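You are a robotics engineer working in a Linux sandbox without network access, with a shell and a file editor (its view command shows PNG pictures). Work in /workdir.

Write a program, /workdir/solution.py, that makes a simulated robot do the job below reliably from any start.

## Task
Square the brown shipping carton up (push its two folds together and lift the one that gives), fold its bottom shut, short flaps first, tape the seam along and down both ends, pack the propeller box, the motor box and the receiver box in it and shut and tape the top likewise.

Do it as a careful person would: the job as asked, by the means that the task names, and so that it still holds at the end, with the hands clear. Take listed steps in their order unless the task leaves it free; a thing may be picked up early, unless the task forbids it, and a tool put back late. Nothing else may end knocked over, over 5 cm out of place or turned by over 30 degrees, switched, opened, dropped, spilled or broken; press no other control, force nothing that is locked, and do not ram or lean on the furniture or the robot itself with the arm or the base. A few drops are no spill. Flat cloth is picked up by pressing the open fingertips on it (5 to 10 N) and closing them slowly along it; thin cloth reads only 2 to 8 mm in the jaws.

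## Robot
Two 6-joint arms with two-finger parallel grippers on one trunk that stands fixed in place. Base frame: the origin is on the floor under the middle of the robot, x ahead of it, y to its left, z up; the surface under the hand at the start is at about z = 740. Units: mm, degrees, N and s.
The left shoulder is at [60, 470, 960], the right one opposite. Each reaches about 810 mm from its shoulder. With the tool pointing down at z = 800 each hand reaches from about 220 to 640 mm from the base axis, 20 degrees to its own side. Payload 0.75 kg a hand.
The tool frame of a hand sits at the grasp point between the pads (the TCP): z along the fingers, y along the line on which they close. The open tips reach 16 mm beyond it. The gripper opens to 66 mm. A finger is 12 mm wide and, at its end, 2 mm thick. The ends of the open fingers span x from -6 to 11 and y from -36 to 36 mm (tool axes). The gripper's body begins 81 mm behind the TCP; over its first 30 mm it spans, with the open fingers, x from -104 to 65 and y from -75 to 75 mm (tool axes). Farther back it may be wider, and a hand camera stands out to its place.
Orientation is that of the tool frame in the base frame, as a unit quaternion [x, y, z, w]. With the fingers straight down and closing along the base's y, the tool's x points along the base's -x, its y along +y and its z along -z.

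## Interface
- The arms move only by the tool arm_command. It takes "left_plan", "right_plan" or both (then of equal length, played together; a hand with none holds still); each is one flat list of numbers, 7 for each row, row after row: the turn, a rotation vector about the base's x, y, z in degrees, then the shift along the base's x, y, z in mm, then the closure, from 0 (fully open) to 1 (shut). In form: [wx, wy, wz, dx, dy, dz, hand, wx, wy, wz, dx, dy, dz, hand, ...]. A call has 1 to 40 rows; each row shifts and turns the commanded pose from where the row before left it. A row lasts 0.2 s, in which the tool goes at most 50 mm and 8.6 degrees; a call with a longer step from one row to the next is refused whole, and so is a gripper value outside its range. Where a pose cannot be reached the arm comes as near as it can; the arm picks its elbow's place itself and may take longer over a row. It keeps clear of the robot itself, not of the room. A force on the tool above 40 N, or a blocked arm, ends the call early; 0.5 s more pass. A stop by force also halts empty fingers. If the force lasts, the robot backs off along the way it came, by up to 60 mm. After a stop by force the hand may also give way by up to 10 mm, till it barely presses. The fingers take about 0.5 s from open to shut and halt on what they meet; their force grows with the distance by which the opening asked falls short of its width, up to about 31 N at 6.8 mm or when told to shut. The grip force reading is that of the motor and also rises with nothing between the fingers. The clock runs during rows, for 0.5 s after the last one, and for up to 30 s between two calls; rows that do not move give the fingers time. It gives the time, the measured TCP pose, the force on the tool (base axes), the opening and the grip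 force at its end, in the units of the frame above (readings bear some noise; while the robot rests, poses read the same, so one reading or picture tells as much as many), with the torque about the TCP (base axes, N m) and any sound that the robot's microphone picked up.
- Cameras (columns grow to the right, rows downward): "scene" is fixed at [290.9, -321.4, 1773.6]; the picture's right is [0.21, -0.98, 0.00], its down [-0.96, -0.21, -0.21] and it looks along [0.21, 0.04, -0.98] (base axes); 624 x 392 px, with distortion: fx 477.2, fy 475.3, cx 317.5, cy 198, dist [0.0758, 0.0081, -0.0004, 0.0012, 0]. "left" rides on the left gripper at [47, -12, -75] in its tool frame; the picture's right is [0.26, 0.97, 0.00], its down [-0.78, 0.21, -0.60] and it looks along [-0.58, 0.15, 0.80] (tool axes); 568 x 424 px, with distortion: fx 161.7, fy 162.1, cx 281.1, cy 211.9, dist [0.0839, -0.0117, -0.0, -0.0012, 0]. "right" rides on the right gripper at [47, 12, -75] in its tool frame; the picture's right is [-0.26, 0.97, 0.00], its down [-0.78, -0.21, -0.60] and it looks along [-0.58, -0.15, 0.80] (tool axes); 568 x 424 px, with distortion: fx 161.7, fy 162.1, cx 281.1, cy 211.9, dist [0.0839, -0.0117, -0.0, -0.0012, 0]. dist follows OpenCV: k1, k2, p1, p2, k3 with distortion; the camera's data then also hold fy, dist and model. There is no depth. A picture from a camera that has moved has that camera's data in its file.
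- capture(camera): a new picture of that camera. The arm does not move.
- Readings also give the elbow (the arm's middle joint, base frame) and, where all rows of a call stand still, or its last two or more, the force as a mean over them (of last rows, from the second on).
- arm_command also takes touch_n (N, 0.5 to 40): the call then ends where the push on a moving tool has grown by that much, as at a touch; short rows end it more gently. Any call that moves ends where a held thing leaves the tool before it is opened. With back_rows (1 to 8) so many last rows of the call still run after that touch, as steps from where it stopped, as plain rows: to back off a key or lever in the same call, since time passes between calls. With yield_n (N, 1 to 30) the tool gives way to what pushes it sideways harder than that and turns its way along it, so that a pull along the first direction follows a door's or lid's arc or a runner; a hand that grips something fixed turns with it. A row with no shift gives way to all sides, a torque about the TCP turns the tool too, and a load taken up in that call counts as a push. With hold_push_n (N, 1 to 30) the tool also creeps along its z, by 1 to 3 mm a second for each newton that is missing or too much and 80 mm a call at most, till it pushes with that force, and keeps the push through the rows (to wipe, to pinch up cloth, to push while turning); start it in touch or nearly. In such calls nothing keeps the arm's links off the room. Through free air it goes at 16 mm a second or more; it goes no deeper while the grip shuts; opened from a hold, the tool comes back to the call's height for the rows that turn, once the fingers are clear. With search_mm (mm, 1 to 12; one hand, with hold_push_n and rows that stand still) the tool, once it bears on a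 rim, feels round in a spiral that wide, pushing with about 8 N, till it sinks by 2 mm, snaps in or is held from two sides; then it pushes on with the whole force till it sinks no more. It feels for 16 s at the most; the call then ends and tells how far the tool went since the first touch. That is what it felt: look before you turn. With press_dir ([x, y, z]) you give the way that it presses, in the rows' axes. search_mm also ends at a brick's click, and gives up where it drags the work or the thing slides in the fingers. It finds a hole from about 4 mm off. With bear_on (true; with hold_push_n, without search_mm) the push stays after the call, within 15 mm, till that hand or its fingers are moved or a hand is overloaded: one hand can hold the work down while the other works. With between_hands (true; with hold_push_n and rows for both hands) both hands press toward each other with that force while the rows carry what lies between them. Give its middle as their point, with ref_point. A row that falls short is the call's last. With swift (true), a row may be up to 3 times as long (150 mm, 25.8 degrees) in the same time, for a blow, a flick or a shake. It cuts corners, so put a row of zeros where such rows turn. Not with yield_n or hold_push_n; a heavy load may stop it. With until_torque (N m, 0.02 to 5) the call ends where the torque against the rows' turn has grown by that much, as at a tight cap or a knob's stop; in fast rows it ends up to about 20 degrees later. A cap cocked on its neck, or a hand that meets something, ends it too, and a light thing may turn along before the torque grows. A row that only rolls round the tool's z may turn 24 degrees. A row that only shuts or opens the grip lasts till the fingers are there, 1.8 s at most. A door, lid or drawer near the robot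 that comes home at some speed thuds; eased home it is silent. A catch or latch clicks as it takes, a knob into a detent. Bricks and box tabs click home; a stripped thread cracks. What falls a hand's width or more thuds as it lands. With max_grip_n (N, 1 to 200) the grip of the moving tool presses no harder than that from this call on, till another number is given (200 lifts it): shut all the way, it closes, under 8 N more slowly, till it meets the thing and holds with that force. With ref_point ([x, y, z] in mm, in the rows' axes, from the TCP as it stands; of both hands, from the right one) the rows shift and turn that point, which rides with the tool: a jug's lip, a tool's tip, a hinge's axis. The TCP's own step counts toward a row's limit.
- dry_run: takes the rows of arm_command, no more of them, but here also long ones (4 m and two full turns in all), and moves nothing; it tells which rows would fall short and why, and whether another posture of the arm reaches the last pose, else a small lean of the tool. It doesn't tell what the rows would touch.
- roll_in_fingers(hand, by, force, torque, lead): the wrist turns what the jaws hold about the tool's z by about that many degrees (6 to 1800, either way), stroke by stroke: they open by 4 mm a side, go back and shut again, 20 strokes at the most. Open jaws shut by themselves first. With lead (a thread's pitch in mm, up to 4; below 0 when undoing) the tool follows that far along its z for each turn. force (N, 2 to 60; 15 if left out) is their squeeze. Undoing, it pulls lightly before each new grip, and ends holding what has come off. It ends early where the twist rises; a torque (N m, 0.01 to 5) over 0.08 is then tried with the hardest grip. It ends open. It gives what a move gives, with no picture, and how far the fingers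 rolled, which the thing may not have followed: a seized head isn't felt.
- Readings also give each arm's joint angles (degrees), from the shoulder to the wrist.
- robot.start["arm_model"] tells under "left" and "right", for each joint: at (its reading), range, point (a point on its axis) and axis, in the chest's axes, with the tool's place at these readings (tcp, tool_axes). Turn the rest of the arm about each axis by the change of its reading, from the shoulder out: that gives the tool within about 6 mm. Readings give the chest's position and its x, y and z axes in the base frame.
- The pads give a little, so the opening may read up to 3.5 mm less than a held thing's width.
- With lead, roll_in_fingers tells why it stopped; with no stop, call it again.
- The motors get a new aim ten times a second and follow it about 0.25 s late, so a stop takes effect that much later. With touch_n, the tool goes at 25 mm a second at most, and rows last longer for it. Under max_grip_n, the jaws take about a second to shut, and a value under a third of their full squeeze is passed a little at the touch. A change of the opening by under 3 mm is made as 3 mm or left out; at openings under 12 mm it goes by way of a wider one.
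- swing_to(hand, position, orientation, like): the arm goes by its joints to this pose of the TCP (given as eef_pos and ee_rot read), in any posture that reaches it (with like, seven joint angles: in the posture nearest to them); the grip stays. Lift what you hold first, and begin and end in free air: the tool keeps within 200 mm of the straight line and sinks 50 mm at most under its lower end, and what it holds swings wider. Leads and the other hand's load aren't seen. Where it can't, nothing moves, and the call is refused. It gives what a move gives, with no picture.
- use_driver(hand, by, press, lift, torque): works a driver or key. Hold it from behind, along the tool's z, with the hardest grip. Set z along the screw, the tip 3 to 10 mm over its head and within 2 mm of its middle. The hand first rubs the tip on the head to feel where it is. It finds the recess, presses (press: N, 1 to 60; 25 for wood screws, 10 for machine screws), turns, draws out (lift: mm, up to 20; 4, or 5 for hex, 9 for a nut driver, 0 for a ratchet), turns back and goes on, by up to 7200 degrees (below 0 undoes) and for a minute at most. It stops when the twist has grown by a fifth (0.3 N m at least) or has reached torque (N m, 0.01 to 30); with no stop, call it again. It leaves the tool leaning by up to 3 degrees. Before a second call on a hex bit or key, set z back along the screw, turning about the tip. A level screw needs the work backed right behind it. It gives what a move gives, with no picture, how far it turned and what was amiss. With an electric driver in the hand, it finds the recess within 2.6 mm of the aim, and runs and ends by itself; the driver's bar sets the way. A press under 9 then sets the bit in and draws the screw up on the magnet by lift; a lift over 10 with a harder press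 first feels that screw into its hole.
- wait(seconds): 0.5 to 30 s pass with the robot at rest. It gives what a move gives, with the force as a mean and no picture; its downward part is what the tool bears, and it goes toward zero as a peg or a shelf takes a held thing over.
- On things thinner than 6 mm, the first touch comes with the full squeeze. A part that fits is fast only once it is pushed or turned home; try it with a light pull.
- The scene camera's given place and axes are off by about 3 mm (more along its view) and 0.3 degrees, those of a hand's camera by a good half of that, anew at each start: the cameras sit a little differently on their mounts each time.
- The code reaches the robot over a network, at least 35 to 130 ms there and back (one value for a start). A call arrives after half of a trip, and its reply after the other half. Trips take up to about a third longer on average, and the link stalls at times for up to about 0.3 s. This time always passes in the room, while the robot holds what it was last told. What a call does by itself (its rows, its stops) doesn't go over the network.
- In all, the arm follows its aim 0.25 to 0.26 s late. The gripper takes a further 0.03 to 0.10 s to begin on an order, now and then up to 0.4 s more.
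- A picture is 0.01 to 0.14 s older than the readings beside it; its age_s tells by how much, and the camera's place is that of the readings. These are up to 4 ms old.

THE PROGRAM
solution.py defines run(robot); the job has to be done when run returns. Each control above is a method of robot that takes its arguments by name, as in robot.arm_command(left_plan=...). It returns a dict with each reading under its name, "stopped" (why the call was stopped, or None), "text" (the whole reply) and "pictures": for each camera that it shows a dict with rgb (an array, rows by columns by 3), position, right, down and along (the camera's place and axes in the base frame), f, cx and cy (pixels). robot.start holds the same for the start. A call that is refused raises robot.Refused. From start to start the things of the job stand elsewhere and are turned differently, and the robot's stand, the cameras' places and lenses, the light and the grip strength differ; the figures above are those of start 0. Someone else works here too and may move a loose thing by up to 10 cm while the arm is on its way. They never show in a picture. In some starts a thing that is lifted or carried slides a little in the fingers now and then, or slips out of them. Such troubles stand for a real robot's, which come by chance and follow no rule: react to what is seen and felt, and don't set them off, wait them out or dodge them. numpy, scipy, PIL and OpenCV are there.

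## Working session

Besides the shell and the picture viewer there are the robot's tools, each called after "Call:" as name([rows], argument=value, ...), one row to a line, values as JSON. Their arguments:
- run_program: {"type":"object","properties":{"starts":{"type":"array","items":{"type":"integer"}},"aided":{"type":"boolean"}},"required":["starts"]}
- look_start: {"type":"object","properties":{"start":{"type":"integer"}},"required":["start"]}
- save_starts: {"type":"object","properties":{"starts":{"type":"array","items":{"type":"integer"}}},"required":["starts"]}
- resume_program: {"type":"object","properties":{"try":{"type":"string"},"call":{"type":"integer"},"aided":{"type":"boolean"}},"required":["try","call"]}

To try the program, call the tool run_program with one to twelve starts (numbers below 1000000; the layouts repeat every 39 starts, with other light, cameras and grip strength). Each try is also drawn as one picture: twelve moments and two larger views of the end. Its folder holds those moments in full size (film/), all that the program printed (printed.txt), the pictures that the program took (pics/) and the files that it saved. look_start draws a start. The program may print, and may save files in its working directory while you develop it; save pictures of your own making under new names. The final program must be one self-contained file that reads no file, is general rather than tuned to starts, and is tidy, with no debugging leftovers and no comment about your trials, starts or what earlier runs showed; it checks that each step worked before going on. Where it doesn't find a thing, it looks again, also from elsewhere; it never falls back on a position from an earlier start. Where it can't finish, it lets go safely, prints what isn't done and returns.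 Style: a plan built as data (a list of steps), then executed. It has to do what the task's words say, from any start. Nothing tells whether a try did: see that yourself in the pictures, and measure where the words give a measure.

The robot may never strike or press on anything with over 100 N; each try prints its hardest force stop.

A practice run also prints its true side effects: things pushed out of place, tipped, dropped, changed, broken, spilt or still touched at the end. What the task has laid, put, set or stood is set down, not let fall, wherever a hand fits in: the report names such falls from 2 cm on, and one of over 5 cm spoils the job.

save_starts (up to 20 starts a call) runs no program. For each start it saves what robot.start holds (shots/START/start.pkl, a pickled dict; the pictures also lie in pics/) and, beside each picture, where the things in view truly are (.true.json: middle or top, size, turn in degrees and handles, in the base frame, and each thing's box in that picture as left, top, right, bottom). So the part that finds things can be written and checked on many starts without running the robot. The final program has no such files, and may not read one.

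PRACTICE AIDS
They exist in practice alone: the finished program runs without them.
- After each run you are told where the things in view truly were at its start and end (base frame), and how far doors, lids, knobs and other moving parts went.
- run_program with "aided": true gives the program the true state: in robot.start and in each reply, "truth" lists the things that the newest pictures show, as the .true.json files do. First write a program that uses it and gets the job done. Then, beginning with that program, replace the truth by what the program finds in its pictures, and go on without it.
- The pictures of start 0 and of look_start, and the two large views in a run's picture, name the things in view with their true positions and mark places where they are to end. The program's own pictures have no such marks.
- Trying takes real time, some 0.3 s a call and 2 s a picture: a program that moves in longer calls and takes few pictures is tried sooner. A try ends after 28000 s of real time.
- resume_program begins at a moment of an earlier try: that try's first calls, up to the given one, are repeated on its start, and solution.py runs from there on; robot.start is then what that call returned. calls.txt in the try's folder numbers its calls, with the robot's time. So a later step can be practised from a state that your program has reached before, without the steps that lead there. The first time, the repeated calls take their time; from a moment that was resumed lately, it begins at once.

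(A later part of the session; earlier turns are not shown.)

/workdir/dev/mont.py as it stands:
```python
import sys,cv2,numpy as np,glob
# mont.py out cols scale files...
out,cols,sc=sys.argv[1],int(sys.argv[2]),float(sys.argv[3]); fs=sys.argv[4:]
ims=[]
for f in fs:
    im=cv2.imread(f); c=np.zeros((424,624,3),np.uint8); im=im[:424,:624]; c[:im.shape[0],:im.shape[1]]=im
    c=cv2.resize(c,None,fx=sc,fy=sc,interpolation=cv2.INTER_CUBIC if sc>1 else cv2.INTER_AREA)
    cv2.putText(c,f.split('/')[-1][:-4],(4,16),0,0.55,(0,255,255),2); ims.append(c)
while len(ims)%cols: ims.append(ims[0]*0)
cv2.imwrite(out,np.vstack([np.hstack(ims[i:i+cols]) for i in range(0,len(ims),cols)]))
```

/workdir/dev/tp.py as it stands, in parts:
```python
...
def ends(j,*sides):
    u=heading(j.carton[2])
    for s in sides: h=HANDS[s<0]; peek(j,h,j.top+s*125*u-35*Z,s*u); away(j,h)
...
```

Call:
run_program(starts=[281,282,283,284,285,286,287,288,289,290,291,292])

```text
start 281: the program ran to its end; ended at 883 s after 525 calls; force stops 0; side effects: none; picture: runs/132_start281/film.png
truly, at the start (base frame, mm): brown shipping carton middle [373.0, -100.0, 742.0], turned -83.0 degrees; propeller box middle [433.0, 249.0, 757.0], turned 83.0 degrees; brown shipping carton inside top [328.0, -105.0, 828.0], turned -83.0 degrees; motor box middle [303.0, 112.0, 760.0], turned -103.0 degrees; receiver box middle [563.0, 161.0, 755.0], turned 32.0 degrees; brown shipping carton left bottom flap middle [279.0, -76.0, 749.0], turned to 0.0 degrees (shut 90.0, open 0.0); brown shipping carton front bottom flap middle [279.0, -111.0, 742.0], turned to 0.0 degrees (shut 90.0, open 0.0); brown shipping carton left wall middle [368.0, -65.0, 749.0], turned to 2.0 degrees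 (shut 90.0, open 0.0); brown shipping carton left top flap middle [458.0, -54.0, 749.0], turned to 0.0 degrees (shut 90.0, open 0.0); brown shipping carton back bottom flap middle [300.0, -280.0, 752.0], turned to 0.0 degrees (shut 90.0, open 0.0); brown shipping carton front top flap middle [466.0, -88.0, 742.0], turned to 0.0 degrees (shut 90.0, open 0.0); brown shipping carton back wall middle [393.0, -268.0, 752.0], turned to 178.0 degrees (shut 90.0, open 0.0); brown shipping carton back top flap middle [487.0, -257.0, 752.0], turned to 0.0 degrees (shut 90.0, open 0.0)
truly, at the end (base frame, mm): brown shipping carton middle [394.0, -26.0, 792.0], turned -20.0 degrees; red tape gun middle [440.0, -462.0, 769.0], turned 12.0 degrees; brown shipping carton back wall middle [339.0, -191.0, 792.0], turned to 92.2 degrees (shut 90.0, open 0.0); brown shipping carton back top flap middle [354.0, -151.0, 843.0], turned to 90.1 degrees (shut 90.0, open 0.0); brown shipping carton right top flap middle [440.0, -137.0, 837.0], turned to 92.7 degrees (shut 90.0, open 0.0); brown shipping carton left top flap middle [293.0, -80.0, 835.0], turned to 96.1 degrees (shut 90.0, open 0.0); brown shipping carton front top flap middle [379.0, -67.0, 843.0], turned to 90.4 degrees (shut 90.0, open 0.0)
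truly, parts that move: brown shipping carton left bottom flap turns from 90 (shut) to 0 (open) degrees: 0 at the start, -1.3 to 157.2 on the way, 89.8 at the end; brown shipping carton front bottom flap turns from 90 (shut) to 0 (open) degrees: 0 at the start, -7.1 to 90.3 on the way, 90 at the end; brown shipping carton left wall turns from 90 (shut) to 0 (open) degrees: 2 at the start, 2 to 135 on the way, 87.8 at the end; brown shipping carton left top flap turns from 90 (shut) to 0 (open) degrees: 0 at the start, -1.2 to 163.8 on the way, 96.1 at the end; brown shipping carton back bottom flap turns from 90 (shut) to 0 (open) degrees: 0 at the start, -62.1 to 90.4 on the way, 90 at the end; brown shipping carton front top flap turns from 90 (shut) to 0 (open) degrees: 0 at the start, -60.9 to 90.4 on the way, 90.4 at the end; brown shipping carton back wall turns from 90 (shut) to 0 (open) degrees: 178 at the start, 45 to 178 on the way, 92.2 at the end; brown shipping carton back top flap turns from 90 (shut) to 0 (open) degrees: 0 at the start, -63 to 90.4 on the way, 90.1 at the end
Done: calibrate the arms
Done: find the things
Done: make room
Done: set the boxes aside
Done: open the flat carton
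Done: square the carton up
Done: fold the bottom's short flaps
Done: shut and tape the bottom
Done: turn the carton over
Done: spread the top's long flaps
Done: pack the propeller box
Done: pack the motor box
Done: push the two boxes together
Done: pack the receiver box
Done: fold the top's short flaps
Done: shut and tape the top
Done: put the tape gun back and clear the hands

start 282: the program ran to its end; ended at 1193 s after 709 calls; force stops 0; side effects: none; picture: runs/132_start282/film.png
truly, at the start (base frame, mm): brown shipping carton middle [385.0, -105.0, 742.0], turned -90.0 degrees; propeller box middle [475.0, 112.0, 757.0], turned -89.0 degrees; brown shipping carton inside top [340.0, -105.0, 828.0], turned -90.0 degrees; motor box middle [356.0, 182.0, 760.0], turned 141.0 degrees; receiver box middle [572.0, 143.0, 755.0], turned 165.0 degrees; brown shipping carton left bottom flap middle [295.0, -70.0, 749.0], turned to 0.0 degrees (shut 90.0, open 0.0); brown shipping carton front bottom flap middle [291.0, -105.0, 742.0], turned to 0.0 degrees (shut 90.0, open 0.0); brown shipping carton left wall middle [385.0, -70.0, 749.0], turned to 2.0 degrees (shut 90.0, open 0.0); brown shipping carton back bottom flap middle [291.0, -275.0, 752.0], turned to 0.0 degrees (shut 90.0, open 0.0); brown shipping carton back wall middle [385.0, -275.0, 752.0], turned to 178.0 degrees (shut 90.0, open 0.0); brown shipping carton left top flap middle [475.0, -70.0, 749.0], turned to 0.0 degrees (shut 90.0, open 0.0); brown shipping carton front top flap middle [479.0, -105.0, 742.0], turned to 0.0 degrees (shut 90.0, open 0.0); brown shipping carton back top flap middle [479.0, -275.0, 752.0], turned to 0.0 degrees (shut 90.0, open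 0.0)
truly, at the end (base frame, mm): brown shipping carton middle [397.0, -18.0, 792.0], turned -19.0 degrees; red tape gun middle [409.0, -542.0, 769.0], turned 12.0 degrees; brown shipping carton back wall middle [345.0, -184.0, 792.0], turned to 92.1 degrees (shut 90.0, open 0.0); brown shipping carton back top flap middle [359.0, -143.0, 843.0], turned to 90.2 degrees (shut 90.0, open 0.0); brown shipping carton left top flap middle [297.0, -73.0, 837.0], turned to 92.7 degrees (shut 90.0, open 0.0); brown shipping carton right top flap middle [445.0, -128.0, 837.0], turned to 92.9 degrees (shut 90.0, open 0.0)
truly, parts that move: brown shipping carton left bottom flap turns from 90 (shut) to 0 (open) degrees: 0 at the start, -0.6 to 158.5 on the way, 89.8 at the end; brown shipping carton front bottom flap turns from 90 (shut) to 0 (open) degrees: 0 at the start, -7.2 to 90.4 on the way, 90 at the end; brown shipping carton left wall turns from 90 (shut) to 0 (open) degrees: 2 at the start, 2 to 135 on the way, 87.9 at the end; brown shipping carton back bottom flap turns from 90 (shut) to 0 (open) degrees: 0 at the start, -62.8 to 90.4 on the way, 90 at the end; brown shipping carton back wall turns from 90 (shut) to 0 (open) degrees: 178 at the start, 45 to 178 on the way, 92.1 at the end; brown shipping carton left top flap turns from 90 (shut) to 0 (open) degrees: 0 at the start, -1.1 to 158.2 on the way, 92.7 at the end; brown shipping carton front top flap turns from 90 (shut) to 0 (open) degrees: 0 at the start, -64.1 to 90.4 on the way, 90.3 at the end; brown shipping carton back top flap turns from 90 (shut) to 0 (open) degrees: 0 at the start, -63.8 to 90.4 on the way, 90.2 at the end
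Done: calibrate the arms
Done: find the things
Done: make room
Done: set the boxes aside
Done: open the flat carton
Done: square the carton up
Done: fold the bottom's short flaps
shut and tape the bottom: it did not work
shut and tape the bottom: it did not work
Done: shut and tape the bottom
Done: turn the carton over
Done: spread the top's long flaps
Done: pack the propeller box
Done: pack the motor box
Done: push the two boxes together
Done: pack the receiver box
Done: fold the top's short flaps
Done: shut and tape the top
Done: put the tape gun back and clear the hands

start 283: the program ran to its end; ended at 874 s after 516 calls; force stops 0; side effects: none; picture: runs/132_start283/film.png
truly, at the start (base frame, mm): brown shipping carton middle [385.0, -105.0, 742.0], turned -90.0 degrees; propeller box middle [390.0, 145.0, 757.0], turned -94.0 degrees; brown shipping carton inside top [340.0, -105.0, 828.0], turned -90.0 degrees; motor box middle [300.0, 200.0, 760.0], turned 53.0 degrees; receiver box middle [486.0, 185.0, 755.0], turned -112.0 degrees; brown shipping carton left wall middle [385.0, -70.0, 749.0], turned to 2.0 degrees (shut 90.0, open 0.0); brown shipping carton front bottom flap middle [291.0, -105.0, 742.0], turned to 0.0 degrees (shut 90.0, open 0.0); brown shipping carton left bottom flap middle [295.0, -70.0, 749.0], turned to 0.0 degrees (shut 90.0, open 0.0); brown shipping carton left top flap middle [475.0, -70.0, 749.0], turned to 0.0 degrees (shut 90.0, open 0.0); brown shipping carton back bottom flap middle [291.0, -275.0, 752.0], turned to 0.0 degrees (shut 90.0, open 0.0); brown shipping carton back wall middle [385.0, -275.0, 752.0], turned to 178.0 degrees (shut 90.0, open 0.0); brown shipping carton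 front top flap middle [479.0, -105.0, 742.0], turned to 0.0 degrees (shut 90.0, open 0.0); brown shipping carton back top flap middle [479.0, -275.0, 752.0], turned to 0.0 degrees (shut 90.0, open 0.0)
truly, at the end (base frame, mm): brown shipping carton middle [390.0, -26.0, 792.0], turned -20.0 degrees; red tape gun middle [405.0, -546.0, 769.0], turned 12.0 degrees; brown shipping carton back wall middle [337.0, -192.0, 792.0], turned to 92.2 degrees (shut 90.0, open 0.0); brown shipping carton back top flap middle [352.0, -151.0, 843.0], turned to 90.1 degrees (shut 90.0, open 0.0); brown shipping carton left top flap middle [290.0, -81.0, 839.0], turned to 90.7 degrees (shut 90.0, open 0.0); brown shipping carton right top flap middle [437.0, -137.0, 837.0], turned to 93.1 degrees (shut 90.0, open 0.0)
truly, parts that move: brown shipping carton left wall turns from 90 (shut) to 0 (open) degrees: 2 at the start, 2 to 135 on the way, 87.8 at the end; brown shipping carton front bottom flap turns from 90 (shut) to 0 (open) degrees: 0 at the start, -7.1 to 90.3 on the way, 90 at the end; brown shipping carton left bottom flap turns from 90 (shut) to 0 (open) degrees: 0 at the start, -0.9 to 154 on the way, 89.7 at the end; brown shipping carton left top flap turns from 90 (shut) to 0 (open) degrees: 0 at the start, -1.4 to 153.3 on the way, 90.7 at the end; brown shipping carton back bottom flap turns from 90 (shut) to 0 (open) degrees: 0 at the start, -61.6 to 90.3 on the way, 90 at the end; brown shipping carton back wall turns from 90 (shut) to 0 (open) degrees: 178 at the start, 45 to 178 on the way, 92.2 at the end; brown shipping carton front top flap turns from 90 (shut) to 0 (open) degrees: 0 at the start, -65.2 to 90.3 on the way, 90.3 at the end; brown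 shipping carton back top flap turns from 90 (shut) to 0 (open) degrees: 0 at the start, -64.2 to 90.4 on the way, 90.1 at the end
Done: calibrate the arms
Done: find the things
Done: make room
Done: set the boxes aside
Done: open the flat carton
Done: square the carton up
Done: fold the bottom's short flaps
Done: shut and tape the bottom
Done: turn the carton over
Done: spread the top's long flaps
Done: pack the propeller box
Done: pack the motor box
Done: push the two boxes together
Done: pack the receiver box
Done: fold the top's short flaps
Done: shut and tape the top
Done: put the tape gun back and clear the hands

start 284: the program ran to its end; ended at 958 s after 547 calls; force stops 0; side effects: none; picture: runs/132_start284/film.png
truly, at the start (base frame, mm): brown shipping carton middle [385.0, -155.0, 742.0], turned -90.0 degrees; propeller box middle [352.0, 101.0, 757.0], turned -176.0 degrees; brown shipping carton inside top [340.0, -155.0, 828.0], turned -90.0 degrees; motor box middle [560.0, 49.0, 760.0], turned -13.0 degrees; receiver box middle [532.0, 158.0, 755.0], turned -23.0 degrees; brown shipping carton left bottom flap middle [295.0, -120.0, 749.0], turned to 0.0 degrees (shut 90.0, open 0.0); brown shipping carton front bottom flap middle [291.0, -155.0, 742.0], turned to 0.0 degrees (shut 90.0, open 0.0); brown shipping carton left wall middle [385.0, -120.0, 749.0], turned to 2.0 degrees (shut 90.0, open 0.0); brown shipping carton back bottom flap middle [291.0, -325.0, 752.0], turned to 0.0 degrees (shut 90.0, open 0.0); brown shipping carton back wall middle [385.0, -325.0, 752.0], turned to 178.0 degrees (shut 90.0, open 0.0); brown shipping carton left top flap middle [475.0, -120.0, 749.0], turned to 0.0 degrees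 (shut 90.0, open 0.0); brown shipping carton front top flap middle [479.0, -155.0, 742.0], turned to 0.0 degrees (shut 90.0, open 0.0); brown shipping carton back top flap middle [479.0, -325.0, 752.0], turned to 0.0 degrees (shut 90.0, open 0.0)
truly, at the end (base frame, mm): brown shipping carton middle [393.0, -23.0, 792.0], turned -20.0 degrees; red tape gun middle [404.0, -597.0, 769.0], turned 12.0 degrees; brown shipping carton back wall middle [340.0, -189.0, 792.0], turned to 92.2 degrees (shut 90.0, open 0.0); brown shipping carton back top flap middle [355.0, -148.0, 843.0], turned to 90.1 degrees (shut 90.0, open 0.0); brown shipping carton left top flap middle [293.0, -78.0, 837.0], turned to 92.8 degrees (shut 90.0, open 0.0); brown shipping carton right top flap middle [440.0, -134.0, 837.0], turned to 93.2 degrees (shut 90.0, open 0.0)
truly, parts that move: brown shipping carton left bottom flap turns from 90 (shut) to 0 (open) degrees: 0 at the start, -1.4 to 157 on the way, 89.8 at the end; brown shipping carton front bottom flap turns from 90 (shut) to 0 (open) degrees: 0 at the start, -7 to 90.3 on the way, 90 at the end; brown shipping carton left wall turns from 90 (shut) to 0 (open) degrees: 2 at the start, 2 to 135 on the way, 87.8 at the end; brown shipping carton back bottom flap turns from 90 (shut) to 0 (open) degrees: 0 at the start, -63.8 to 90.4 on the way, 90 at the end; brown shipping carton back wall turns from 90 (shut) to 0 (open) degrees: 178 at the start, 45 to 178 on the way, 92.2 at the end; brown shipping carton left top flap turns from 90 (shut) to 0 (open) degrees: 0 at the start, -1.3 to 158.3 on the way, 92.8 at the end; brown shipping carton front top flap turns from 90 (shut) to 0 (open) degrees: 0 at the start, -63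 to 90.4 on the way, 90.3 at the end; brown shipping carton back top flap turns from 90 (shut) to 0 (open) degrees: 0 at the start, -62.8 to 90.4 on the way, 90.1 at the end
Done: calibrate the arms
Done: find the things
Done: make room
Done: set the boxes aside
Done: open the flat carton
Done: square the carton up
Done: fold the bottom's short flaps
Done: shut and tape the bottom
Done: turn the carton over
Done: spread the top's long flaps
Done: pack the propeller box
Done: pack the motor box
Done: push the two boxes together
pack the receiver box: stopped in row 4 (left hand): the held thing left the tool; the commanded pose is now the measured one
Done: pack the receiver box
Done: fold the top's short flaps
Done: shut and tape the top
Done: put the tape gun back and clear the hands

start 285: the program ran to its end; ended at 932 s after 526 calls; force stops 0; side effects: none; picture: runs/132_start285/film.png
truly, at the start (base frame, mm): brown shipping carton middle [294.0, -168.0, 742.0], turned -80.0 degrees; propeller box middle [337.0, 178.0, 757.0], turned -175.0 degrees; brown shipping carton inside top [250.0, -176.0, 828.0], turned -80.0 degrees; motor box middle [315.0, 19.0, 760.0], turned -15.0 degrees; receiver box middle [489.0, 25.0, 755.0], turned 166.0 degrees; brown shipping carton left top flap middle [376.0, -117.0, 749.0], turned to 0.0 degrees (shut 90.0, open 0.0); brown shipping carton back wall middle [324.0, -335.0, 752.0], turned to 178.0 degrees (shut 90.0, open 0.0); brown shipping carton left wall middle [287.0, -133.0, 749.0], turned to 2.0 degrees (shut 90.0, open 0.0); brown shipping carton back top flap middle [417.0, -318.0, 752.0], turned to 0.0 degrees (shut 90.0, open 0.0); brown shipping carton front top flap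 middle [386.0, -151.0, 742.0], turned to 0.0 degrees (shut 90.0, open 0.0); brown shipping carton back bottom flap middle [232.0, -352.0, 752.0], turned to 0.0 degrees (shut 90.0, open 0.0); brown shipping carton front bottom flap middle [201.0, -185.0, 742.0], turned to 0.0 degrees (shut 90.0, open 0.0); brown shipping carton left bottom flap middle [199.0, -150.0, 749.0], turned to 0.0 degrees (shut 90.0, open 0.0); leaflet middle [687.0, -273.0, 873.0], turned -94.0 degrees
truly, at the end (base frame, mm): brown shipping carton middle [390.0, -18.0, 792.0], turned -19.0 degrees; brown shipping carton back wall middle [339.0, -184.0, 792.0], turned to 92.2 degrees (shut 90.0, open 0.0); brown shipping carton back top flap middle [353.0, -143.0, 843.0], turned to 90.2 degrees (shut 90.0, open 0.0); red tape gun middle [447.0, -585.0, 769.0], turned -2.0 degrees; brown shipping carton right top flap middle [438.0, -129.0, 837.0], turned to 93.3 degrees (shut 90.0, open 0.0); brown shipping carton left top flap middle [291.0, -74.0, 835.0], turned to 94.9 degrees (shut 90.0, open 0.0)
truly, parts that move: brown shipping carton left top flap turns from 90 (shut) to 0 (open) degrees: 0 at the start, -0.9 to 161.6 on the way, 94.9 at the end; brown shipping carton back wall turns from 90 (shut) to 0 (open) degrees: 178 at the start, 45 to 178 on the way, 92.2 at the end; brown shipping carton left wall turns from 90 (shut) to 0 (open) degrees: 2 at the start, 2 to 135 on the way, 87.8 at the end; brown shipping carton back top flap turns from 90 (shut) to 0 (open) degrees: 0 at the start, -63.6 to 90.4 on the way, 90.2 at the end; brown shipping carton front top flap turns from 90 (shut) to 0 (open) degrees: 0 at the start, -63.5 to 90.4 on the way, 90.4 at the end; brown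 shipping carton back bottom flap turns from 90 (shut) to 0 (open) degrees: 0 at the start, -63.1 to 90.4 on the way, 90 at the end; brown shipping carton front bottom flap turns from 90 (shut) to 0 (open) degrees: 0 at the start, -7.1 to 90.3 on the way, 90 at the end; brown shipping carton left bottom flap turns from 90 (shut) to 0 (open) degrees: 0 at the start, -1.3 to 156.7 on the way, 89.7 at the end
Done: calibrate the arms
Done: find the things
Done: make room
Done: set the boxes aside
Done: open the flat carton
Done: square the carton up
Done: fold the bottom's short flaps
Done: shut and tape the bottom
Done: turn the carton over
Done: spread the top's long flaps
Done: pack the propeller box
Done: pack the motor box
Done: push the two boxes together
Done: pack the receiver box
Done: fold the top's short flaps
shut and tape the top: stopped in row 18 (right hand): the held thing left the tool; the commanded pose is now the measured one
Done: shut and tape the top
Done: put the tape gun back and clear the hands

start 286: the program ran to its end; ended at 896 s after 531 calls; force stops 0; side effects: none; picture: runs/132_start286/film.png
truly, at the start (base frame, mm): brown shipping carton middle [435.0, -155.0, 742.0], turned -90.0 degrees; propeller box middle [380.0, 19.0, 757.0], turned 176.0 degrees; brown shipping carton inside top [390.0, -155.0, 828.0], turned -90.0 degrees; motor box middle [617.0, 86.0, 760.0], turned -80.0 degrees; receiver box middle [528.0, 121.0, 755.0], turned 110.0 degrees; brown shipping carton front bottom flap middle [341.0, -155.0, 742.0], turned to 0.0 degrees (shut 90.0, open 0.0); brown shipping carton left bottom flap middle [345.0, -120.0, 749.0], turned to 0.0 degrees (shut 90.0, open 0.0); brown shipping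 carton left wall middle [435.0, -120.0, 749.0], turned to 2.0 degrees (shut 90.0, open 0.0); brown shipping carton back bottom flap middle [341.0, -325.0, 752.0], turned to 0.0 degrees (shut 90.0, open 0.0); brown shipping carton back wall middle [435.0, -325.0, 752.0], turned to 178.0 degrees (shut 90.0, open 0.0); brown shipping carton left top flap middle [525.0, -120.0, 749.0], turned to 0.0 degrees (shut 90.0, open 0.0); brown shipping carton front top flap middle [529.0, -155.0, 742.0], turned to 0.0 degrees (shut 90.0, open 0.0); brown shipping carton back top flap middle [529.0, -325.0, 752.0], turned to 0.0 degrees (shut 90.0, open 0.0)
truly, at the end (base frame, mm): brown shipping carton middle [389.0, -20.0, 792.0], turned -20.0 degrees; brown shipping carton back wall middle [336.0, -185.0, 792.0], turned to 92.0 degrees (shut 90.0, open 0.0); brown shipping carton back top flap middle [351.0, -145.0, 843.0], turned to 90.2 degrees (shut 90.0, open 0.0); red tape gun middle [464.0, -591.0, 769.0], turned 12.0 degrees; brown shipping carton left top flap middle [289.0, -75.0, 836.0], turned to 94.0 degrees (shut 90.0, open 0.0); brown shipping carton right top flap middle [436.0, -130.0, 837.0], turned to 93.4 degrees (shut 90.0, open 0.0); brown shipping carton back bottom flap middle [351.0, -145.0, 742.0], turned to 90.0 degrees (shut 90.0, open 0.0)
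truly, parts that move: brown shipping carton front bottom flap turns from 90 (shut) to 0 (open) degrees: 0 at the start, -5.9 to 90.4 on the way, 90 at the end; brown shipping carton left bottom flap turns from 90 (shut) to 0 (open) degrees: 0 at the start, -0.7 to 158.2 on the way, 89.8 at the end; brown shipping carton left wall turns from 90 (shut) to 0 (open) degrees: 2 at the start, 2 to 135 on the way, 88 at the end; brown shipping carton back bottom flap turns from 90 (shut) to 0 (open) degrees: 0 at the start, -62.3 to 90.4 on the way, 90 at the end; brown shipping carton back wall turns from 90 (shut) to 0 (open) degrees: 178 at the start, 45 to 178 on the way, 92 at the end; brown shipping carton left top flap turns from 90 (shut) to 0 (open) degrees: 0 at the start, -1.3 to 160.2 on the way, 94 at the end; brown shipping carton front top flap turns from 90 (shut) to 0 (open) degrees: 0 at the start, -63.9 to 90.4 on the way, 90.4 at the end; brown shipping carton back top flap turns from 90 (shut) to 0 (open) degrees: 0 at the start, -61.2 to 90.4 on the way, 90.2 at the end
Done: calibrate the arms
Done: find the things
Done: make room
Done: set the boxes aside
Done: open the flat carton
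Done: square the carton up
Done: fold the bottom's short flaps
Done: shut and tape the bottom
Done: turn the carton over
Done: spread the top's long flaps
Done: pack the propeller box
Done: pack the motor box
Done: push the two boxes together
Done: pack the receiver box
Done: fold the top's short flaps
Done: shut and tape the top
Done: put the tape gun back and clear the hands

start 287: the program ran to its end; ended at 887 s after 529 calls; force stops 0; side effects: none; picture: runs/132_start287/film.png
truly, at the start (base frame, mm): propeller box middle [340.0, 45.0, 757.0], turned -94.0 degrees; brown shipping carton inside top [366.0, -201.0, 828.0], turned -105.0 degrees; motor box middle [250.0, 88.0, 760.0], turned 174.0 degrees; receiver box middle [457.0, 116.0, 755.0], turned 125.0 degrees; brown shipping carton back top flap middle [454.0, -401.0, 752.0], turned to 0.0 degrees (shut 90.0, open 0.0); brown shipping carton back wall middle [363.0, -376.0, 752.0], turned to 178.0 degrees (shut 90.0, open 0.0); brown shipping carton back bottom flap middle [273.0, -352.0, 752.0], turned to 0.0 degrees (shut 90.0, open 0.0); brown shipping carton front top flap middle [499.0, -238.0, 742.0], turned to 0.0 degrees (shut 90.0, open 0.0); brown shipping carton left top flap middle [505.0, -203.0, 749.0], turned to 0.0 degrees (shut 90.0, open 0.0); leaflet middle [714.0, -290.0, 873.0], turned -90.0 degrees; brown shipping carton left wall middle [418.0, -179.0, 749.0], turned to 2.0 degrees (shut 90.0, open 0.0); brown shipping carton left bottom flap middle [331.0, -155.0, 749.0], turned to 0.0 degrees (shut 90.0, open 0.0); red tape gun middle [354.0, -646.0, 769.0], turned 10.0 degrees; brown shipping carton front bottom flap middle [318.0, -188.0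, 742.0], turned to 0.0 degrees (shut 90.0, open 0.0)
truly, at the end (base frame, mm): brown shipping carton middle [397.0, -14.0, 792.0], turned -19.0 degrees; red tape gun middle [354.0, -647.0, 769.0], turned 10.0 degrees; brown shipping carton back wall middle [346.0, -180.0, 792.0], turned to 92.1 degrees (shut 90.0, open 0.0)
truly, parts that move: brown shipping carton back top flap turns from 90 (shut) to 0 (open) degrees: 0 at the start, -64.4 to 90.4 on the way, 90.1 at the end; brown shipping carton back wall turns from 90 (shut) to 0 (open) degrees: 178 at the start, 45 to 178 on the way, 92.1 at the end; brown shipping carton back bottom flap turns from 90 (shut) to 0 (open) degrees: 0 at the start, -63.2 to 90.4 on the way, 90 at the end; brown shipping carton front top flap turns from 90 (shut) to 0 (open) degrees: 0 at the start, -63.2 to 90.4 on the way, 90.4 at the end; brown shipping carton left top flap turns from 90 (shut) to 0 (open) degrees: 0 at the start, -1.3 to 160 on the way, 93.9 at the end; brown shipping carton left wall turns from 90 (shut) to 0 (open) degrees: 2 at the start, 2 to 135 on the way, 87.9 at the end; brown shipping carton left bottom flap turns from 90 (shut) to 0 (open) degrees: 0 at the start, -1.4 to 157.3 on the way, 89.8 at the end; brown shipping carton front bottom flap turns from 90 (shut) to 0 (open) degrees: 0 at the start, -6.8 to 90.3 on the way, 90 at the end
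Done: calibrate the arms
Done: find the things
Done: make room
Done: set the boxes aside
Done: open the flat carton
Done: square the carton up
Done: fold the bottom's short flaps
Done: shut and tape the bottom
Done: turn the carton over
Done: spread the top's long flaps
Done: pack the propeller box
Done: pack the motor box
Done: push the two boxes together
Done: pack the receiver box
Done: fold the top's short flaps
Done: shut and tape the top
Done: put the tape gun back and clear the hands

start 288: the program ran to its end; ended at 930 s after 534 calls; force stops 0; side effects: none; picture: runs/132_start288/film.png
truly, at the start (base frame, mm): propeller box middle [469.0, 169.0, 757.0], turned -21.0 degrees; brown shipping carton inside top [467.0, -213.0, 828.0], turned -111.0 degrees; motor box middle [322.0, -17.0, 760.0], turned 43.0 degrees; receiver box middle [492.0, 5.0, 755.0], turned -28.0 degrees; brown shipping carton back wall middle [447.0, -387.0, 752.0], turned to 178.0 degrees (shut 90.0, open 0.0); brown shipping carton back bottom flap middle [359.0, -353.0, 752.0], turned to 0.0 degrees (shut 90.0, open 0.0); brown shipping carton right bottom flap middle [350.0, -387.0, 745.0], turned to -0.0 degrees (shut 90.0, open 0.0); brown shipping carton front bottom flap middle [421.0, -195.0, 742.0], turned to 0.0 degrees (shut 90.0, open 0.0); brown shipping carton left bottom flap middle [438.0, -163.0, 749.0], turned to 0.0 degrees (shut 90.0, open 0.0); brown shipping carton back top flap middle [534.0, -421.0, 752.0], turned to 0.0 degrees (shut 90.0, open 0.0); brown shipping carton left wall middle [521.0, -196.0, 749.0], turned to 2.0 degrees (shut 90.0, open 0.0); brown shipping carton front top flap middle [596.0, -263.0, 742.0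], turned to 0.0 degrees (shut 90.0, open 0.0); brown shipping carton left top flap middle [605.0, -229.0, 749.0], turned to 0.0 degrees (shut 90.0, open 0.0); red tape gun middle [501.0, -615.0, 769.0], turned -14.0 degrees; leaflet middle [787.0, -231.0, 873.0], turned -97.0 degrees
truly, at the end (base frame, mm): brown shipping carton middle [396.0, -32.0, 792.0], turned -20.0 degrees; brown shipping carton back wall middle [343.0, -197.0, 792.0], turned to 92.3 degrees (shut 90.0, open 0.0); brown shipping carton back top flap middle [358.0, -157.0, 843.0], turned to 90.2 degrees (shut 90.0, open 0.0); brown shipping carton left top flap middle [296.0, -87.0, 835.0], turned to 95.1 degrees (shut 90.0, open 0.0); brown shipping carton right top flap middle [443.0, -142.0, 837.0], turned to 93.3 degrees (shut 90.0, open 0.0); red tape gun middle [504.0, -604.0, 769.0], turned -1.0 degrees
truly, parts that move: brown shipping carton back wall turns from 90 (shut) to 0 (open) degrees: 178 at the start, 45 to 178 on the way, 92.3 at the end; brown shipping carton back bottom flap turns from 90 (shut) to 0 (open) degrees: 0 at the start, -62.7 to 90.4 on the way, 90 at the end; brown shipping carton right bottom flap turns from 90 (shut) to 0 (open) degrees: -0 at the start, -0 to 159.5 on the way, 89.7 at the end; brown shipping carton front bottom flap turns from 90 (shut) to 0 (open) degrees: 0 at the start, -7.7 to 90.3 on the way, 90 at the end; brown shipping carton left bottom flap turns from 90 (shut) to 0 (open) degrees: 0 at the start, -2.8 to 154.1 on the way, 89.7 at the end; brown shipping carton back top flap turns from 90 (shut) to 0 (open) degrees: 0 at the start, -65 to 90.4 on the way, 90.2 at the end; brown shipping carton left wall turns from 90 (shut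) to 0 (open) degrees: 2 at the start, 2 to 135 on the way, 87.7 at the end; brown shipping carton front top flap turns from 90 (shut) to 0 (open) degrees: 0 at the start, -63.2 to 90.4 on the way, 90.4 at the end
Done: calibrate the arms
Done: find the things
Done: make room
Done: set the boxes aside
Done: open the flat carton
Done: square the carton up
Done: fold the bottom's short flaps
Done: shut and tape the bottom
Done: turn the carton over
Done: spread the top's long flaps
Done: pack the propeller box
Done: pack the motor box
Done: push the two boxes together
Done: pack the receiver box
Done: fold the top's short flaps
Done: shut and tape the top
Done: put the tape gun back and clear the hands

start 289: the program ran to its end; ended at 904 s after 534 calls; force stops 0; side effects: none; picture: runs/132_start289/film.png
truly, at the start (base frame, mm): brown shipping carton middle [445.0, -147.0, 742.0], turned -95.0 degrees; propeller box middle [420.0, 71.0, 757.0], turned 91.0 degrees; brown shipping carton inside top [401.0, -143.0, 828.0], turned -95.0 degrees; motor box middle [560.0, 254.0, 760.0], turned 120.0 degrees; receiver box middle [617.0, 50.0, 755.0], turned 80.0 degrees; brown shipping carton left bottom flap middle [359.0, -104.0, 749.0], turned to 0.0 degrees (shut 90.0, open 0.0); brown shipping carton back bottom flap middle [338.0, -308.0, 752.0], turned to 0.0 degrees (shut 90.0, open 0.0); brown shipping carton left wall middle [448.0, -112.0, 749.0], turned to 2.0 degrees (shut 90.0, open 0.0); brown shipping carton front bottom flap middle [352.0, -139.0, 742.0], turned to 0.0 degrees (shut 90.0, open 0.0); brown shipping carton back wall middle [431.0, -316.0, 752.0], turned to 178.0 degrees (shut 90.0, open 0.0); brown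 shipping carton left top flap middle [538.0, -120.0, 749.0], turned to 0.0 degrees (shut 90.0, open 0.0); brown shipping carton back top flap middle [525.0, -324.0, 752.0], turned to 0.0 degrees (shut 90.0, open 0.0); brown shipping carton front top flap middle [539.0, -155.0, 742.0], turned to 0.0 degrees (shut 90.0, open 0.0)
truly, at the end (base frame, mm): brown shipping carton middle [420.0, -25.0, 792.0], turned -20.0 degrees; brown shipping carton back wall middle [366.0, -190.0, 792.0], turned to 92.2 degrees (shut 90.0, open 0.0); brown shipping carton back top flap middle [381.0, -150.0, 843.0], turned to 90.1 degrees (shut 90.0, open 0.0); brown shipping carton left top flap middle [319.0, -79.0, 836.0], turned to 94.4 degrees (shut 90.0, open 0.0); red tape gun middle [517.0, -566.0, 769.0], turned 17.0 degrees; brown shipping carton right top flap middle [466.0, -137.0, 837.0], turned to 93.0 degrees (shut 90.0, open 0.0)
truly, parts that move: brown shipping carton left bottom flap turns from 90 (shut) to 0 (open) degrees: 0 at the start, -1.4 to 158.9 on the way, 89.8 at the end; brown shipping carton back bottom flap turns from 90 (shut) to 0 (open) degrees: 0 at the start, -55 to 90.4 on the way, 90 at the end; brown shipping carton left wall turns from 90 (shut) to 0 (open) degrees: 2 at the start, 2 to 135 on the way, 87.8 at the end; brown shipping carton front bottom flap turns from 90 (shut) to 0 (open) degrees: 0 at the start, -7 to 90.4 on the way, 90 at the end; brown shipping carton back wall turns from 90 (shut) to 0 (open) degrees: 178 at the start, 45 to 178 on the way, 92.2 at the end; brown shipping carton left top flap turns from 90 (shut) to 0 (open) degrees: 0 at the start, -1.4 to 160.8 on the way, 94.4 at the end; brown shipping carton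 back top flap turns from 90 (shut) to 0 (open) degrees: 0 at the start, -65 to 90.4 on the way, 90.1 at the end; brown shipping carton front top flap turns from 90 (shut) to 0 (open) degrees: 0 at the start, -63.5 to 90.4 on the way, 90.4 at the end
Done: calibrate the arms
Done: find the things
Done: make room
Done: set the boxes aside
Done: open the flat carton
Done: square the carton up
Done: fold the bottom's short flaps
Done: shut and tape the bottom
Done: turn the carton over
Done: spread the top's long flaps
Done: pack the propeller box
Done: pack the motor box
Done: push the two boxes together
Done: pack the receiver box
Done: fold the top's short flaps
Done: shut and tape the top
Done: put the tape gun back and clear the hands

start 290: the program ran to its end; ended at 963 s after 566 calls; force stops 0; side effects: none; picture: runs/132_start290/film.png
truly, at the start (base frame, mm): brown shipping carton middle [466.0, -110.0, 742.0], turned -71.0 degrees; propeller box middle [450.0, 97.0, 757.0], turned 18.0 degrees; brown shipping carton inside top [424.0, -125.0, 828.0], turned -71.0 degrees; motor box middle [419.0, 249.0, 760.0], turned -151.0 degrees; receiver box middle [604.0, 183.0, 755.0], turned -37.0 degrees; brown shipping carton left bottom flap middle [370.0, -106.0, 749.0], turned to 0.0 degrees (shut 90.0, open 0.0); brown shipping carton front bottom flap middle [378.0, -141.0, 742.0], turned to 0.0 degrees (shut 90.0, open 0.0); brown shipping carton left wall middle [455.0, -77.0, 749.0], turned to 2.0 degrees (shut 90.0, open 0.0); brown shipping carton back bottom flap middle [433.0, -301.0, 752.0], turned to 0.0 degrees (shut 90.0, open 0.0); brown shipping carton left top flap middle [540.0, -48.0, 749.0], turned to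 0.0 degrees (shut 90.0, open 0.0); brown shipping carton back wall middle [521.0, -271.0, 752.0], turned to 178.0 degrees (shut 90.0, open 0.0); brown shipping carton front top flap middle [555.0, -80.0, 742.0], turned to 0.0 degrees (shut 90.0, open 0.0); brown shipping carton back top flap middle [610.0, -241.0, 752.0], turned to 0.0 degrees (shut 90.0, open 0.0)
truly, at the end (base frame, mm): brown shipping carton middle [418.0, -19.0, 792.0], turned -19.0 degrees; brown shipping carton back wall middle [368.0, -185.0, 792.0], turned to 92.1 degrees (shut 90.0, open 0.0); brown shipping carton back top flap middle [382.0, -144.0, 843.0], turned to 90.1 degrees (shut 90.0, open 0.0); brown shipping carton left top flap middle [319.0, -75.0, 835.0], turned to 95.0 degrees (shut 90.0, open 0.0); red tape gun middle [535.0, -524.0, 769.0], turned 25.0 degrees; brown shipping carton right top flap middle [467.0, -128.0, 837.0], turned to 93.2 degrees (shut 90.0, open 0.0)
truly, parts that move: brown shipping carton left bottom flap turns from 90 (shut) to 0 (open) degrees: 0 at the start, -0.1 to 158 on the way, 89.8 at the end; brown shipping carton front bottom flap turns from 90 (shut) to 0 (open) degrees: 0 at the start, -7 to 90.4 on the way, 90 at the end; brown shipping carton left wall turns from 90 (shut) to 0 (open) degrees: 2 at the start, 2 to 135 on the way, 87.9 at the end; brown shipping carton back bottom flap turns from 90 (shut) to 0 (open) degrees: 0 at the start, -58.1 to 90.4 on the way, 90 at the end; brown shipping carton left top flap turns from 90 (shut) to 0 (open) degrees: 0 at the start, -1.3 to 161.9 on the way, 95 at the end; brown shipping carton back wall turns from 90 (shut) to 0 (open) degrees: 178 at the start, 45 to 178 on the way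, 92.1 at the end; brown shipping carton front top flap turns from 90 (shut) to 0 (open) degrees: 0 at the start, -64.6 to 90.4 on the way, 90.4 at the end; brown shipping carton back top flap turns from 90 (shut) to 0 (open) degrees: 0 at the start, -61.2 to 90.4 on the way, 90.1 at the end
Done: calibrate the arms
Done: find the things
Done: make room
Done: set the boxes aside
Done: open the flat carton
Done: square the carton up
fold the bottom's short flaps: the left hand cannot reach [ 482.  154. 1039.]
Done: fold the bottom's short flaps
Done: shut and tape the bottom
Done: turn the carton over
Done: spread the top's long flaps
Done: pack the propeller box
Done: pack the motor box
Done: push the two boxes together
Done: pack the receiver box
Done: fold the top's short flaps
Done: shut and tape the top
Done: put the tape gun back and clear the hands

start 291: the program ran to its end; ended at 881 s after 520 calls; force stops 0; side effects: none; picture: runs/132_start291/film.png
truly, at the start (base frame, mm): propeller box middle [399.0, 107.0, 757.0], turned 74.0 degrees; brown shipping carton inside top [379.0, -150.0, 828.0], turned -111.0 degrees; motor box middle [306.0, 102.0, 760.0], turned 93.0 degrees; receiver box middle [524.0, 64.0, 755.0], turned -119.0 degrees; brown shipping carton back wall middle [359.0, -325.0, 752.0], turned to 178.0 degrees (shut 90.0, open 0.0); brown shipping carton back top flap middle [446.0, -359.0, 752.0], turned to 0.0 degrees (shut 90.0, open 0.0); brown shipping carton back bottom flap middle [272.0, -291.0, 752.0], turned to 0.0 degrees (shut 90.0, open 0.0); brown shipping carton front top flap middle [508.0, -201.0, 742.0], turned to 0.0 degrees (shut 90.0, open 0.0); brown shipping carton left wall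 middle [434.0, -134.0, 749.0], turned to 2.0 degrees (shut 90.0, open 0.0); brown shipping carton left top flap middle [518.0, -167.0, 749.0], turned to 0.0 degrees (shut 90.0, open 0.0); brown shipping carton front bottom flap middle [334.0, -132.0, 742.0], turned to 0.0 degrees (shut 90.0, open 0.0); brown shipping carton left bottom flap middle [350.0, -101.0, 749.0], turned to 0.0 degrees (shut 90.0, open 0.0); red tape gun middle [530.0, -598.0, 769.0], turned 25.0 degrees; leaflet middle [764.0, -237.0, 873.0], turned -92.0 degrees
truly, at the end (base frame, mm): brown shipping carton middle [390.0, -27.0, 792.0], turned -21.0 degrees; brown shipping carton back wall middle [335.0, -191.0, 792.0], turned to 92.3 degrees (shut 90.0, open 0.0); brown shipping carton back top flap middle [350.0, -151.0, 843.0], turned to 90.1 degrees (shut 90.0, open 0.0); brown shipping carton right top flap middle [436.0, -138.0, 837.0], turned to 92.8 degrees (shut 90.0, open 0.0); brown shipping carton left top flap middle [290.0, -80.0, 836.0], turned to 94.0 degrees (shut 90.0, open 0.0); red tape gun middle [528.0, -596.0, 769.0], turned 25.0 degrees
truly, parts that move: brown shipping carton back wall turns from 90 (shut) to 0 (open) degrees: 178 at the start, 45 to 178 on the way, 92.3 at the end; brown shipping carton back top flap turns from 90 (shut) to 0 (open) degrees: 0 at the start, -65.1 to 90.4 on the way, 90.1 at the end; brown shipping carton back bottom flap turns from 90 (shut) to 0 (open) degrees: 0 at the start, -63.6 to 90.4 on the way, 90 at the end; brown shipping carton front top flap turns from 90 (shut) to 0 (open) degrees: 0 at the start, -64.4 to 90.4 on the way, 90.4 at the end; brown shipping carton left wall turns from 90 (shut) to 0 (open) degrees: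 2 at the start, 2 to 135 on the way, 87.7 at the end; brown shipping carton left top flap turns from 90 (shut) to 0 (open) degrees: 0 at the start, -1.3 to 160.3 on the way, 94 at the end; brown shipping carton front bottom flap turns from 90 (shut) to 0 (open) degrees: 0 at the start, -7.5 to 90.4 on the way, 90 at the end; brown shipping carton left bottom flap turns from 90 (shut) to 0 (open) degrees: 0 at the start, -1.5 to 157.1 on the way, 89.8 at the end
Done: calibrate the arms
Done: find the things
Done: make room
Done: set the boxes aside
Done: open the flat carton
Done: square the carton up
Done: fold the bottom's short flaps
Done: shut and tape the bottom
Done: turn the carton over
Done: spread the top's long flaps
Done: pack the propeller box
Done: pack the motor box
Done: push the two boxes together
Done: pack the receiver box
Done: fold the top's short flaps
Done: shut and tape the top
Done: put the tape gun back and clear the hands

start 292: the program ran to its end; ended at 938 s after 531 calls; force stops 0; side effects: none; picture: runs/132_start292/film.png
truly, at the start (base frame, mm): brown shipping carton middle [388.0, -232.0, 742.0], turned -64.0 degrees; propeller box middle [390.0, 180.0, 757.0], turned -94.0 degrees; brown shipping carton inside top [348.0, -251.0, 828.0], turned -64.0 degrees; motor box middle [323.0, -34.0, 760.0], turned 45.0 degrees; receiver box middle [631.0, 69.0, 755.0], turned -146.0 degrees; brown shipping carton back wall middle [463.0, -384.0, 752.0], turned to 178.0 degrees (shut 90.0, open 0.0); brown shipping carton back bottom flap middle [378.0, -425.0, 752.0], turned to 0.0 degrees (shut 90.0, open 0.0); brown shipping carton back top flap middle [547.0, -343.0, 752.0], turned to 0.0 degrees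 (shut 90.0, open 0.0); brown shipping carton left wall middle [372.0, -200.0, 749.0], turned to 2.0 degrees (shut 90.0, open 0.0); brown shipping carton front bottom flap middle [303.0, -273.0, 742.0], turned to 0.0 degrees (shut 90.0, open 0.0); brown shipping carton front top flap middle [472.0, -190.0, 742.0], turned to 0.0 degrees (shut 90.0, open 0.0); brown shipping carton left bottom flap middle [292.0, -240.0, 749.0], turned to 0.0 degrees (shut 90.0, open 0.0); brown shipping carton left top flap middle [453.0, -160.0, 749.0], turned to 0.0 degrees (shut 90.0, open 0.0); leaflet middle [742.0, -264.0, 873.0], turned -86.0 degrees; red tape gun middle [523.0, -631.0, 769.0], turned 18.0 degrees
truly, at the end (base frame, mm): brown shipping carton middle [394.0, -21.0, 792.0], turned -20.0 degrees; brown shipping carton back wall middle [342.0, -187.0, 792.0], turned to 92.3 degrees (shut 90.0, open 0.0); brown shipping carton back top flap middle [356.0, -146.0, 843.0], turned to 90.1 degrees (shut 90.0, open 0.0); brown shipping carton right top flap middle [442.0, -132.0, 837.0], turned to 93.3 degrees (shut 90.0, open 0.0); brown shipping carton left top flap middle [294.0, -76.0, 838.0], turned to 91.7 degrees (shut 90.0, open 0.0)
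truly, parts that move: brown shipping carton back wall turns from 90 (shut) to 0 (open) degrees: 178 at the start, 45 to 178 on the way, 92.3 at the end; brown shipping carton back bottom flap turns from 90 (shut) to 0 (open) degrees: 0 at the start, -62 to 90.4 on the way, 90 at the end; brown shipping carton back top flap turns from 90 (shut) to 0 (open) degrees: 0 at the start, -61.1 to 90.4 on the way, 90.1 at the end; brown shipping carton left wall turns from 90 (shut) to 0 (open) degrees: 2 at the start, 2 to 135 on the way, 87.7 at the end; brown shipping carton front bottom flap turns from 90 (shut) to 0 (open) degrees: 0 at the start, -6.7 to 90.3 on the way, 90 at the end; brown shipping carton front top flap turns from 90 (shut) to 0 (open) degrees: 0 at the start, -64.8 to 90.3 on the way, 90.3 at the end; brown shipping carton left bottom flap turns from 90 (shut) to 0 (open) degrees: 0 at the start, -1.3 to 155.7 on the way, 89.7 at the end; brown shipping carton left top flap turns from 90 (shut) to 0 (open) degrees: 0 at the start, -1.3 to 156.6 on the way, 91.7 at the end
Done: calibrate the arms
Done: find the things
Done: make room
Done: set the boxes aside
Done: open the flat carton
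Done: square the carton up
Done: fold the bottom's short flaps
Done: shut and tape the bottom
Done: turn the carton over
Done: spread the top's long flaps
Done: pack the propeller box
Done: pack the motor box
Done: push the two boxes together
Done: pack the receiver box
Done: fold the top's short flaps
Done: shut and tape the top
Done: put the tape gun back and clear the hands
```

```bash
cd /workdir && ls runs/132_start284 runs/132_start284/film; ls runs/132_start284/pics | wc -l; for s in 282 284 285 290; do echo == $s; cat runs/132_start$s/printed.txt | tail -25; done
```

```text
runs/132_start284:
calls.txt
film
film.png
pics
printed.txt
solution.py

runs/132_start284/film:
00_0s.png
01_93s.png
02_150s.png
03_285s.png
04_429s.png
05_566s.png
06_653s.png
07_706s.png
08_759s.png
09_812s.png
10_933s.png
11_958s.png
288
== 282
Done: calibrate the arms
Done: find the things
Done: make room
Done: set the boxes aside
Done: open the flat carton
Done: square the carton up
Done: fold the bottom's short flaps
shut and tape the bottom: it did not work
shut and tape the bottom: it did not work
Done: shut and tape the bottom
Done: turn the carton over
Done: spread the top's long flaps
Done: pack the propeller box
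Done: pack the motor box
Done: push the two boxes together
Done: pack the receiver box
Done: fold the top's short flaps
Done: shut and tape the top
Done: put the tape gun back and clear the hands
== 284
Done: calibrate the arms
Done: find the things
Done: make room
Done: set the boxes aside
Done: open the flat carton
Done: square the carton up
Done: fold the bottom's short flaps
Done: shut and tape the bottom
Done: turn the carton over
Done: spread the top's long flaps
Done: pack the propeller box
Done: pack the motor box
Done: push the two boxes together
pack the receiver box: stopped in row 4 (left hand): the held thing left the tool; the commanded pose is now the measured one
Done: pack the receiver box
Done: fold the top's short flaps
Done: shut and tape the top
Done: put the tape gun back and clear the hands
== 285
Done: calibrate the arms
Done: find the things
Done: make room
Done: set the boxes aside
Done: open the flat carton
Done: square the carton up
Done: fold the bottom's short flaps
Done: shut and tape the bottom
Done: turn the carton over
Done: spread the top's long flaps
Done: pack the propeller box
Done: pack the motor box
Done: push the two boxes together
Done: pack the receiver box
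Done: fold the top's short flaps
shut and tape the top: stopped in row 18 (right hand): the held thing left the tool; the commanded pose is now the measured one
Done: shut and tape the top
Done: put the tape gun back and clear the hands
== 290
Done: calibrate the arms
Done: find the things
Done: make room
Done: set the boxes aside
Done: open the flat carton
Done: square the carton up
fold the bottom's short flaps: the left hand cannot reach [ 482.  154. 1039.]
Done: fold the bottom's short flaps
Done: shut and tape the bottom
Done: turn the carton over
Done: spread the top's long flaps
Done: pack the propeller box
Done: pack the motor box
Done: push the two boxes together
Done: pack the receiver box
Done: fold the top's short flaps
Done: shut and tape the top
Done: put the tape gun back and clear the hands
```

View /workdir/runs/132_start284/film.png

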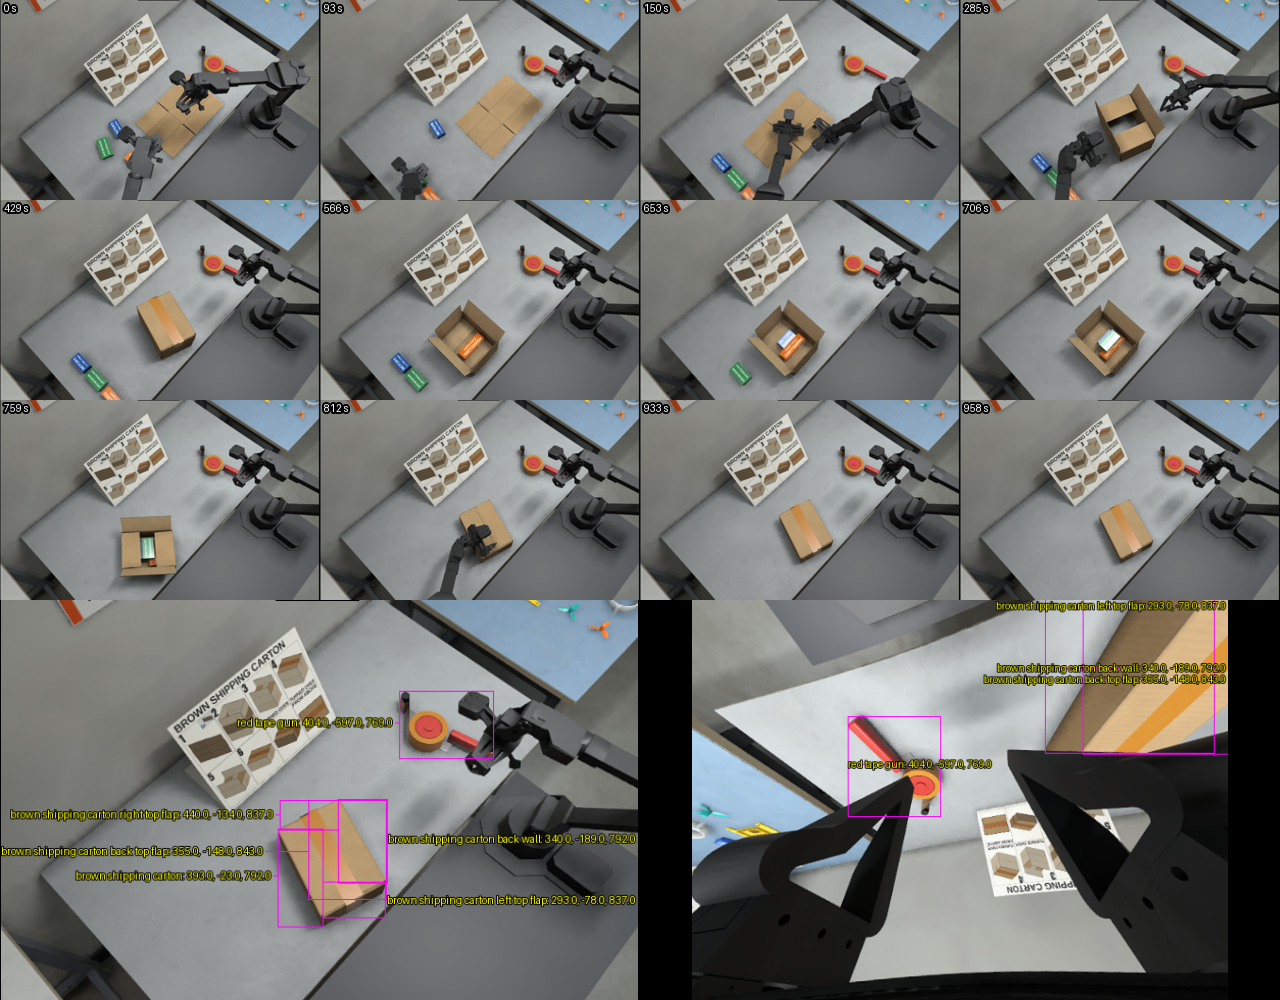

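```bash
cd /workdir && python3 dev/mont.py /tmp/ends.png 4 0.75 $(for s in 281 282 283 284 285 286 287 288 289 290 291 292; do ls runs/132_start$s/film/11_*; done); python3 -c "
from PIL import Image; print(Image.open('/tmp/ends.png').size)"; head -30 runs/132_start285/calls.txt; ls runs/132_start285/pics | tail -30
```

```text
(1872, 954)
1 3.8 s arm_command
2 3.9 s capture
3 4.4 s capture
4 9.2 s arm_command
5 9.3 s capture
6 9.5 s capture
7 13.3 s arm_command
8 13.4 s capture
9 13.6 s capture
10 16.7 s arm_command
11 16.9 s capture
12 17.0 s capture
13 20.1 s arm_command
14 20.4 s capture
15 20.6 s capture
16 28.8 s arm_command
17 28.9 s capture
18 29.1 s capture
19 38.7 s arm_command
20 38.8 s capture
21 39.0 s capture
22 41.5 s arm_command
23 41.6 s capture
24 42.0 s capture
25 49.3 s arm_command
26 49.5 s capture
27 51.0 s arm_command
28 52.1 s arm_command
29 52.9 s arm_command
30 54.2 s arm_command
517_right.json
517_right.png
519_right.json
519_right.png
521_right.json
521_right.png
523_right.json
523_right.png
525_right.json
525_right.png
527_right.json
527_right.png
541_scene.json
541_scene.png
544_right.json
544_right.png
552_scene.json
552_scene.png
553_scene.json
553_scene.png
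554_scene.json
554_scene.png
556_left.json
556_left.png
559_right.json
559_right.png
561_scene.json
561_scene.png
562_scene.json
562_scene.png
```

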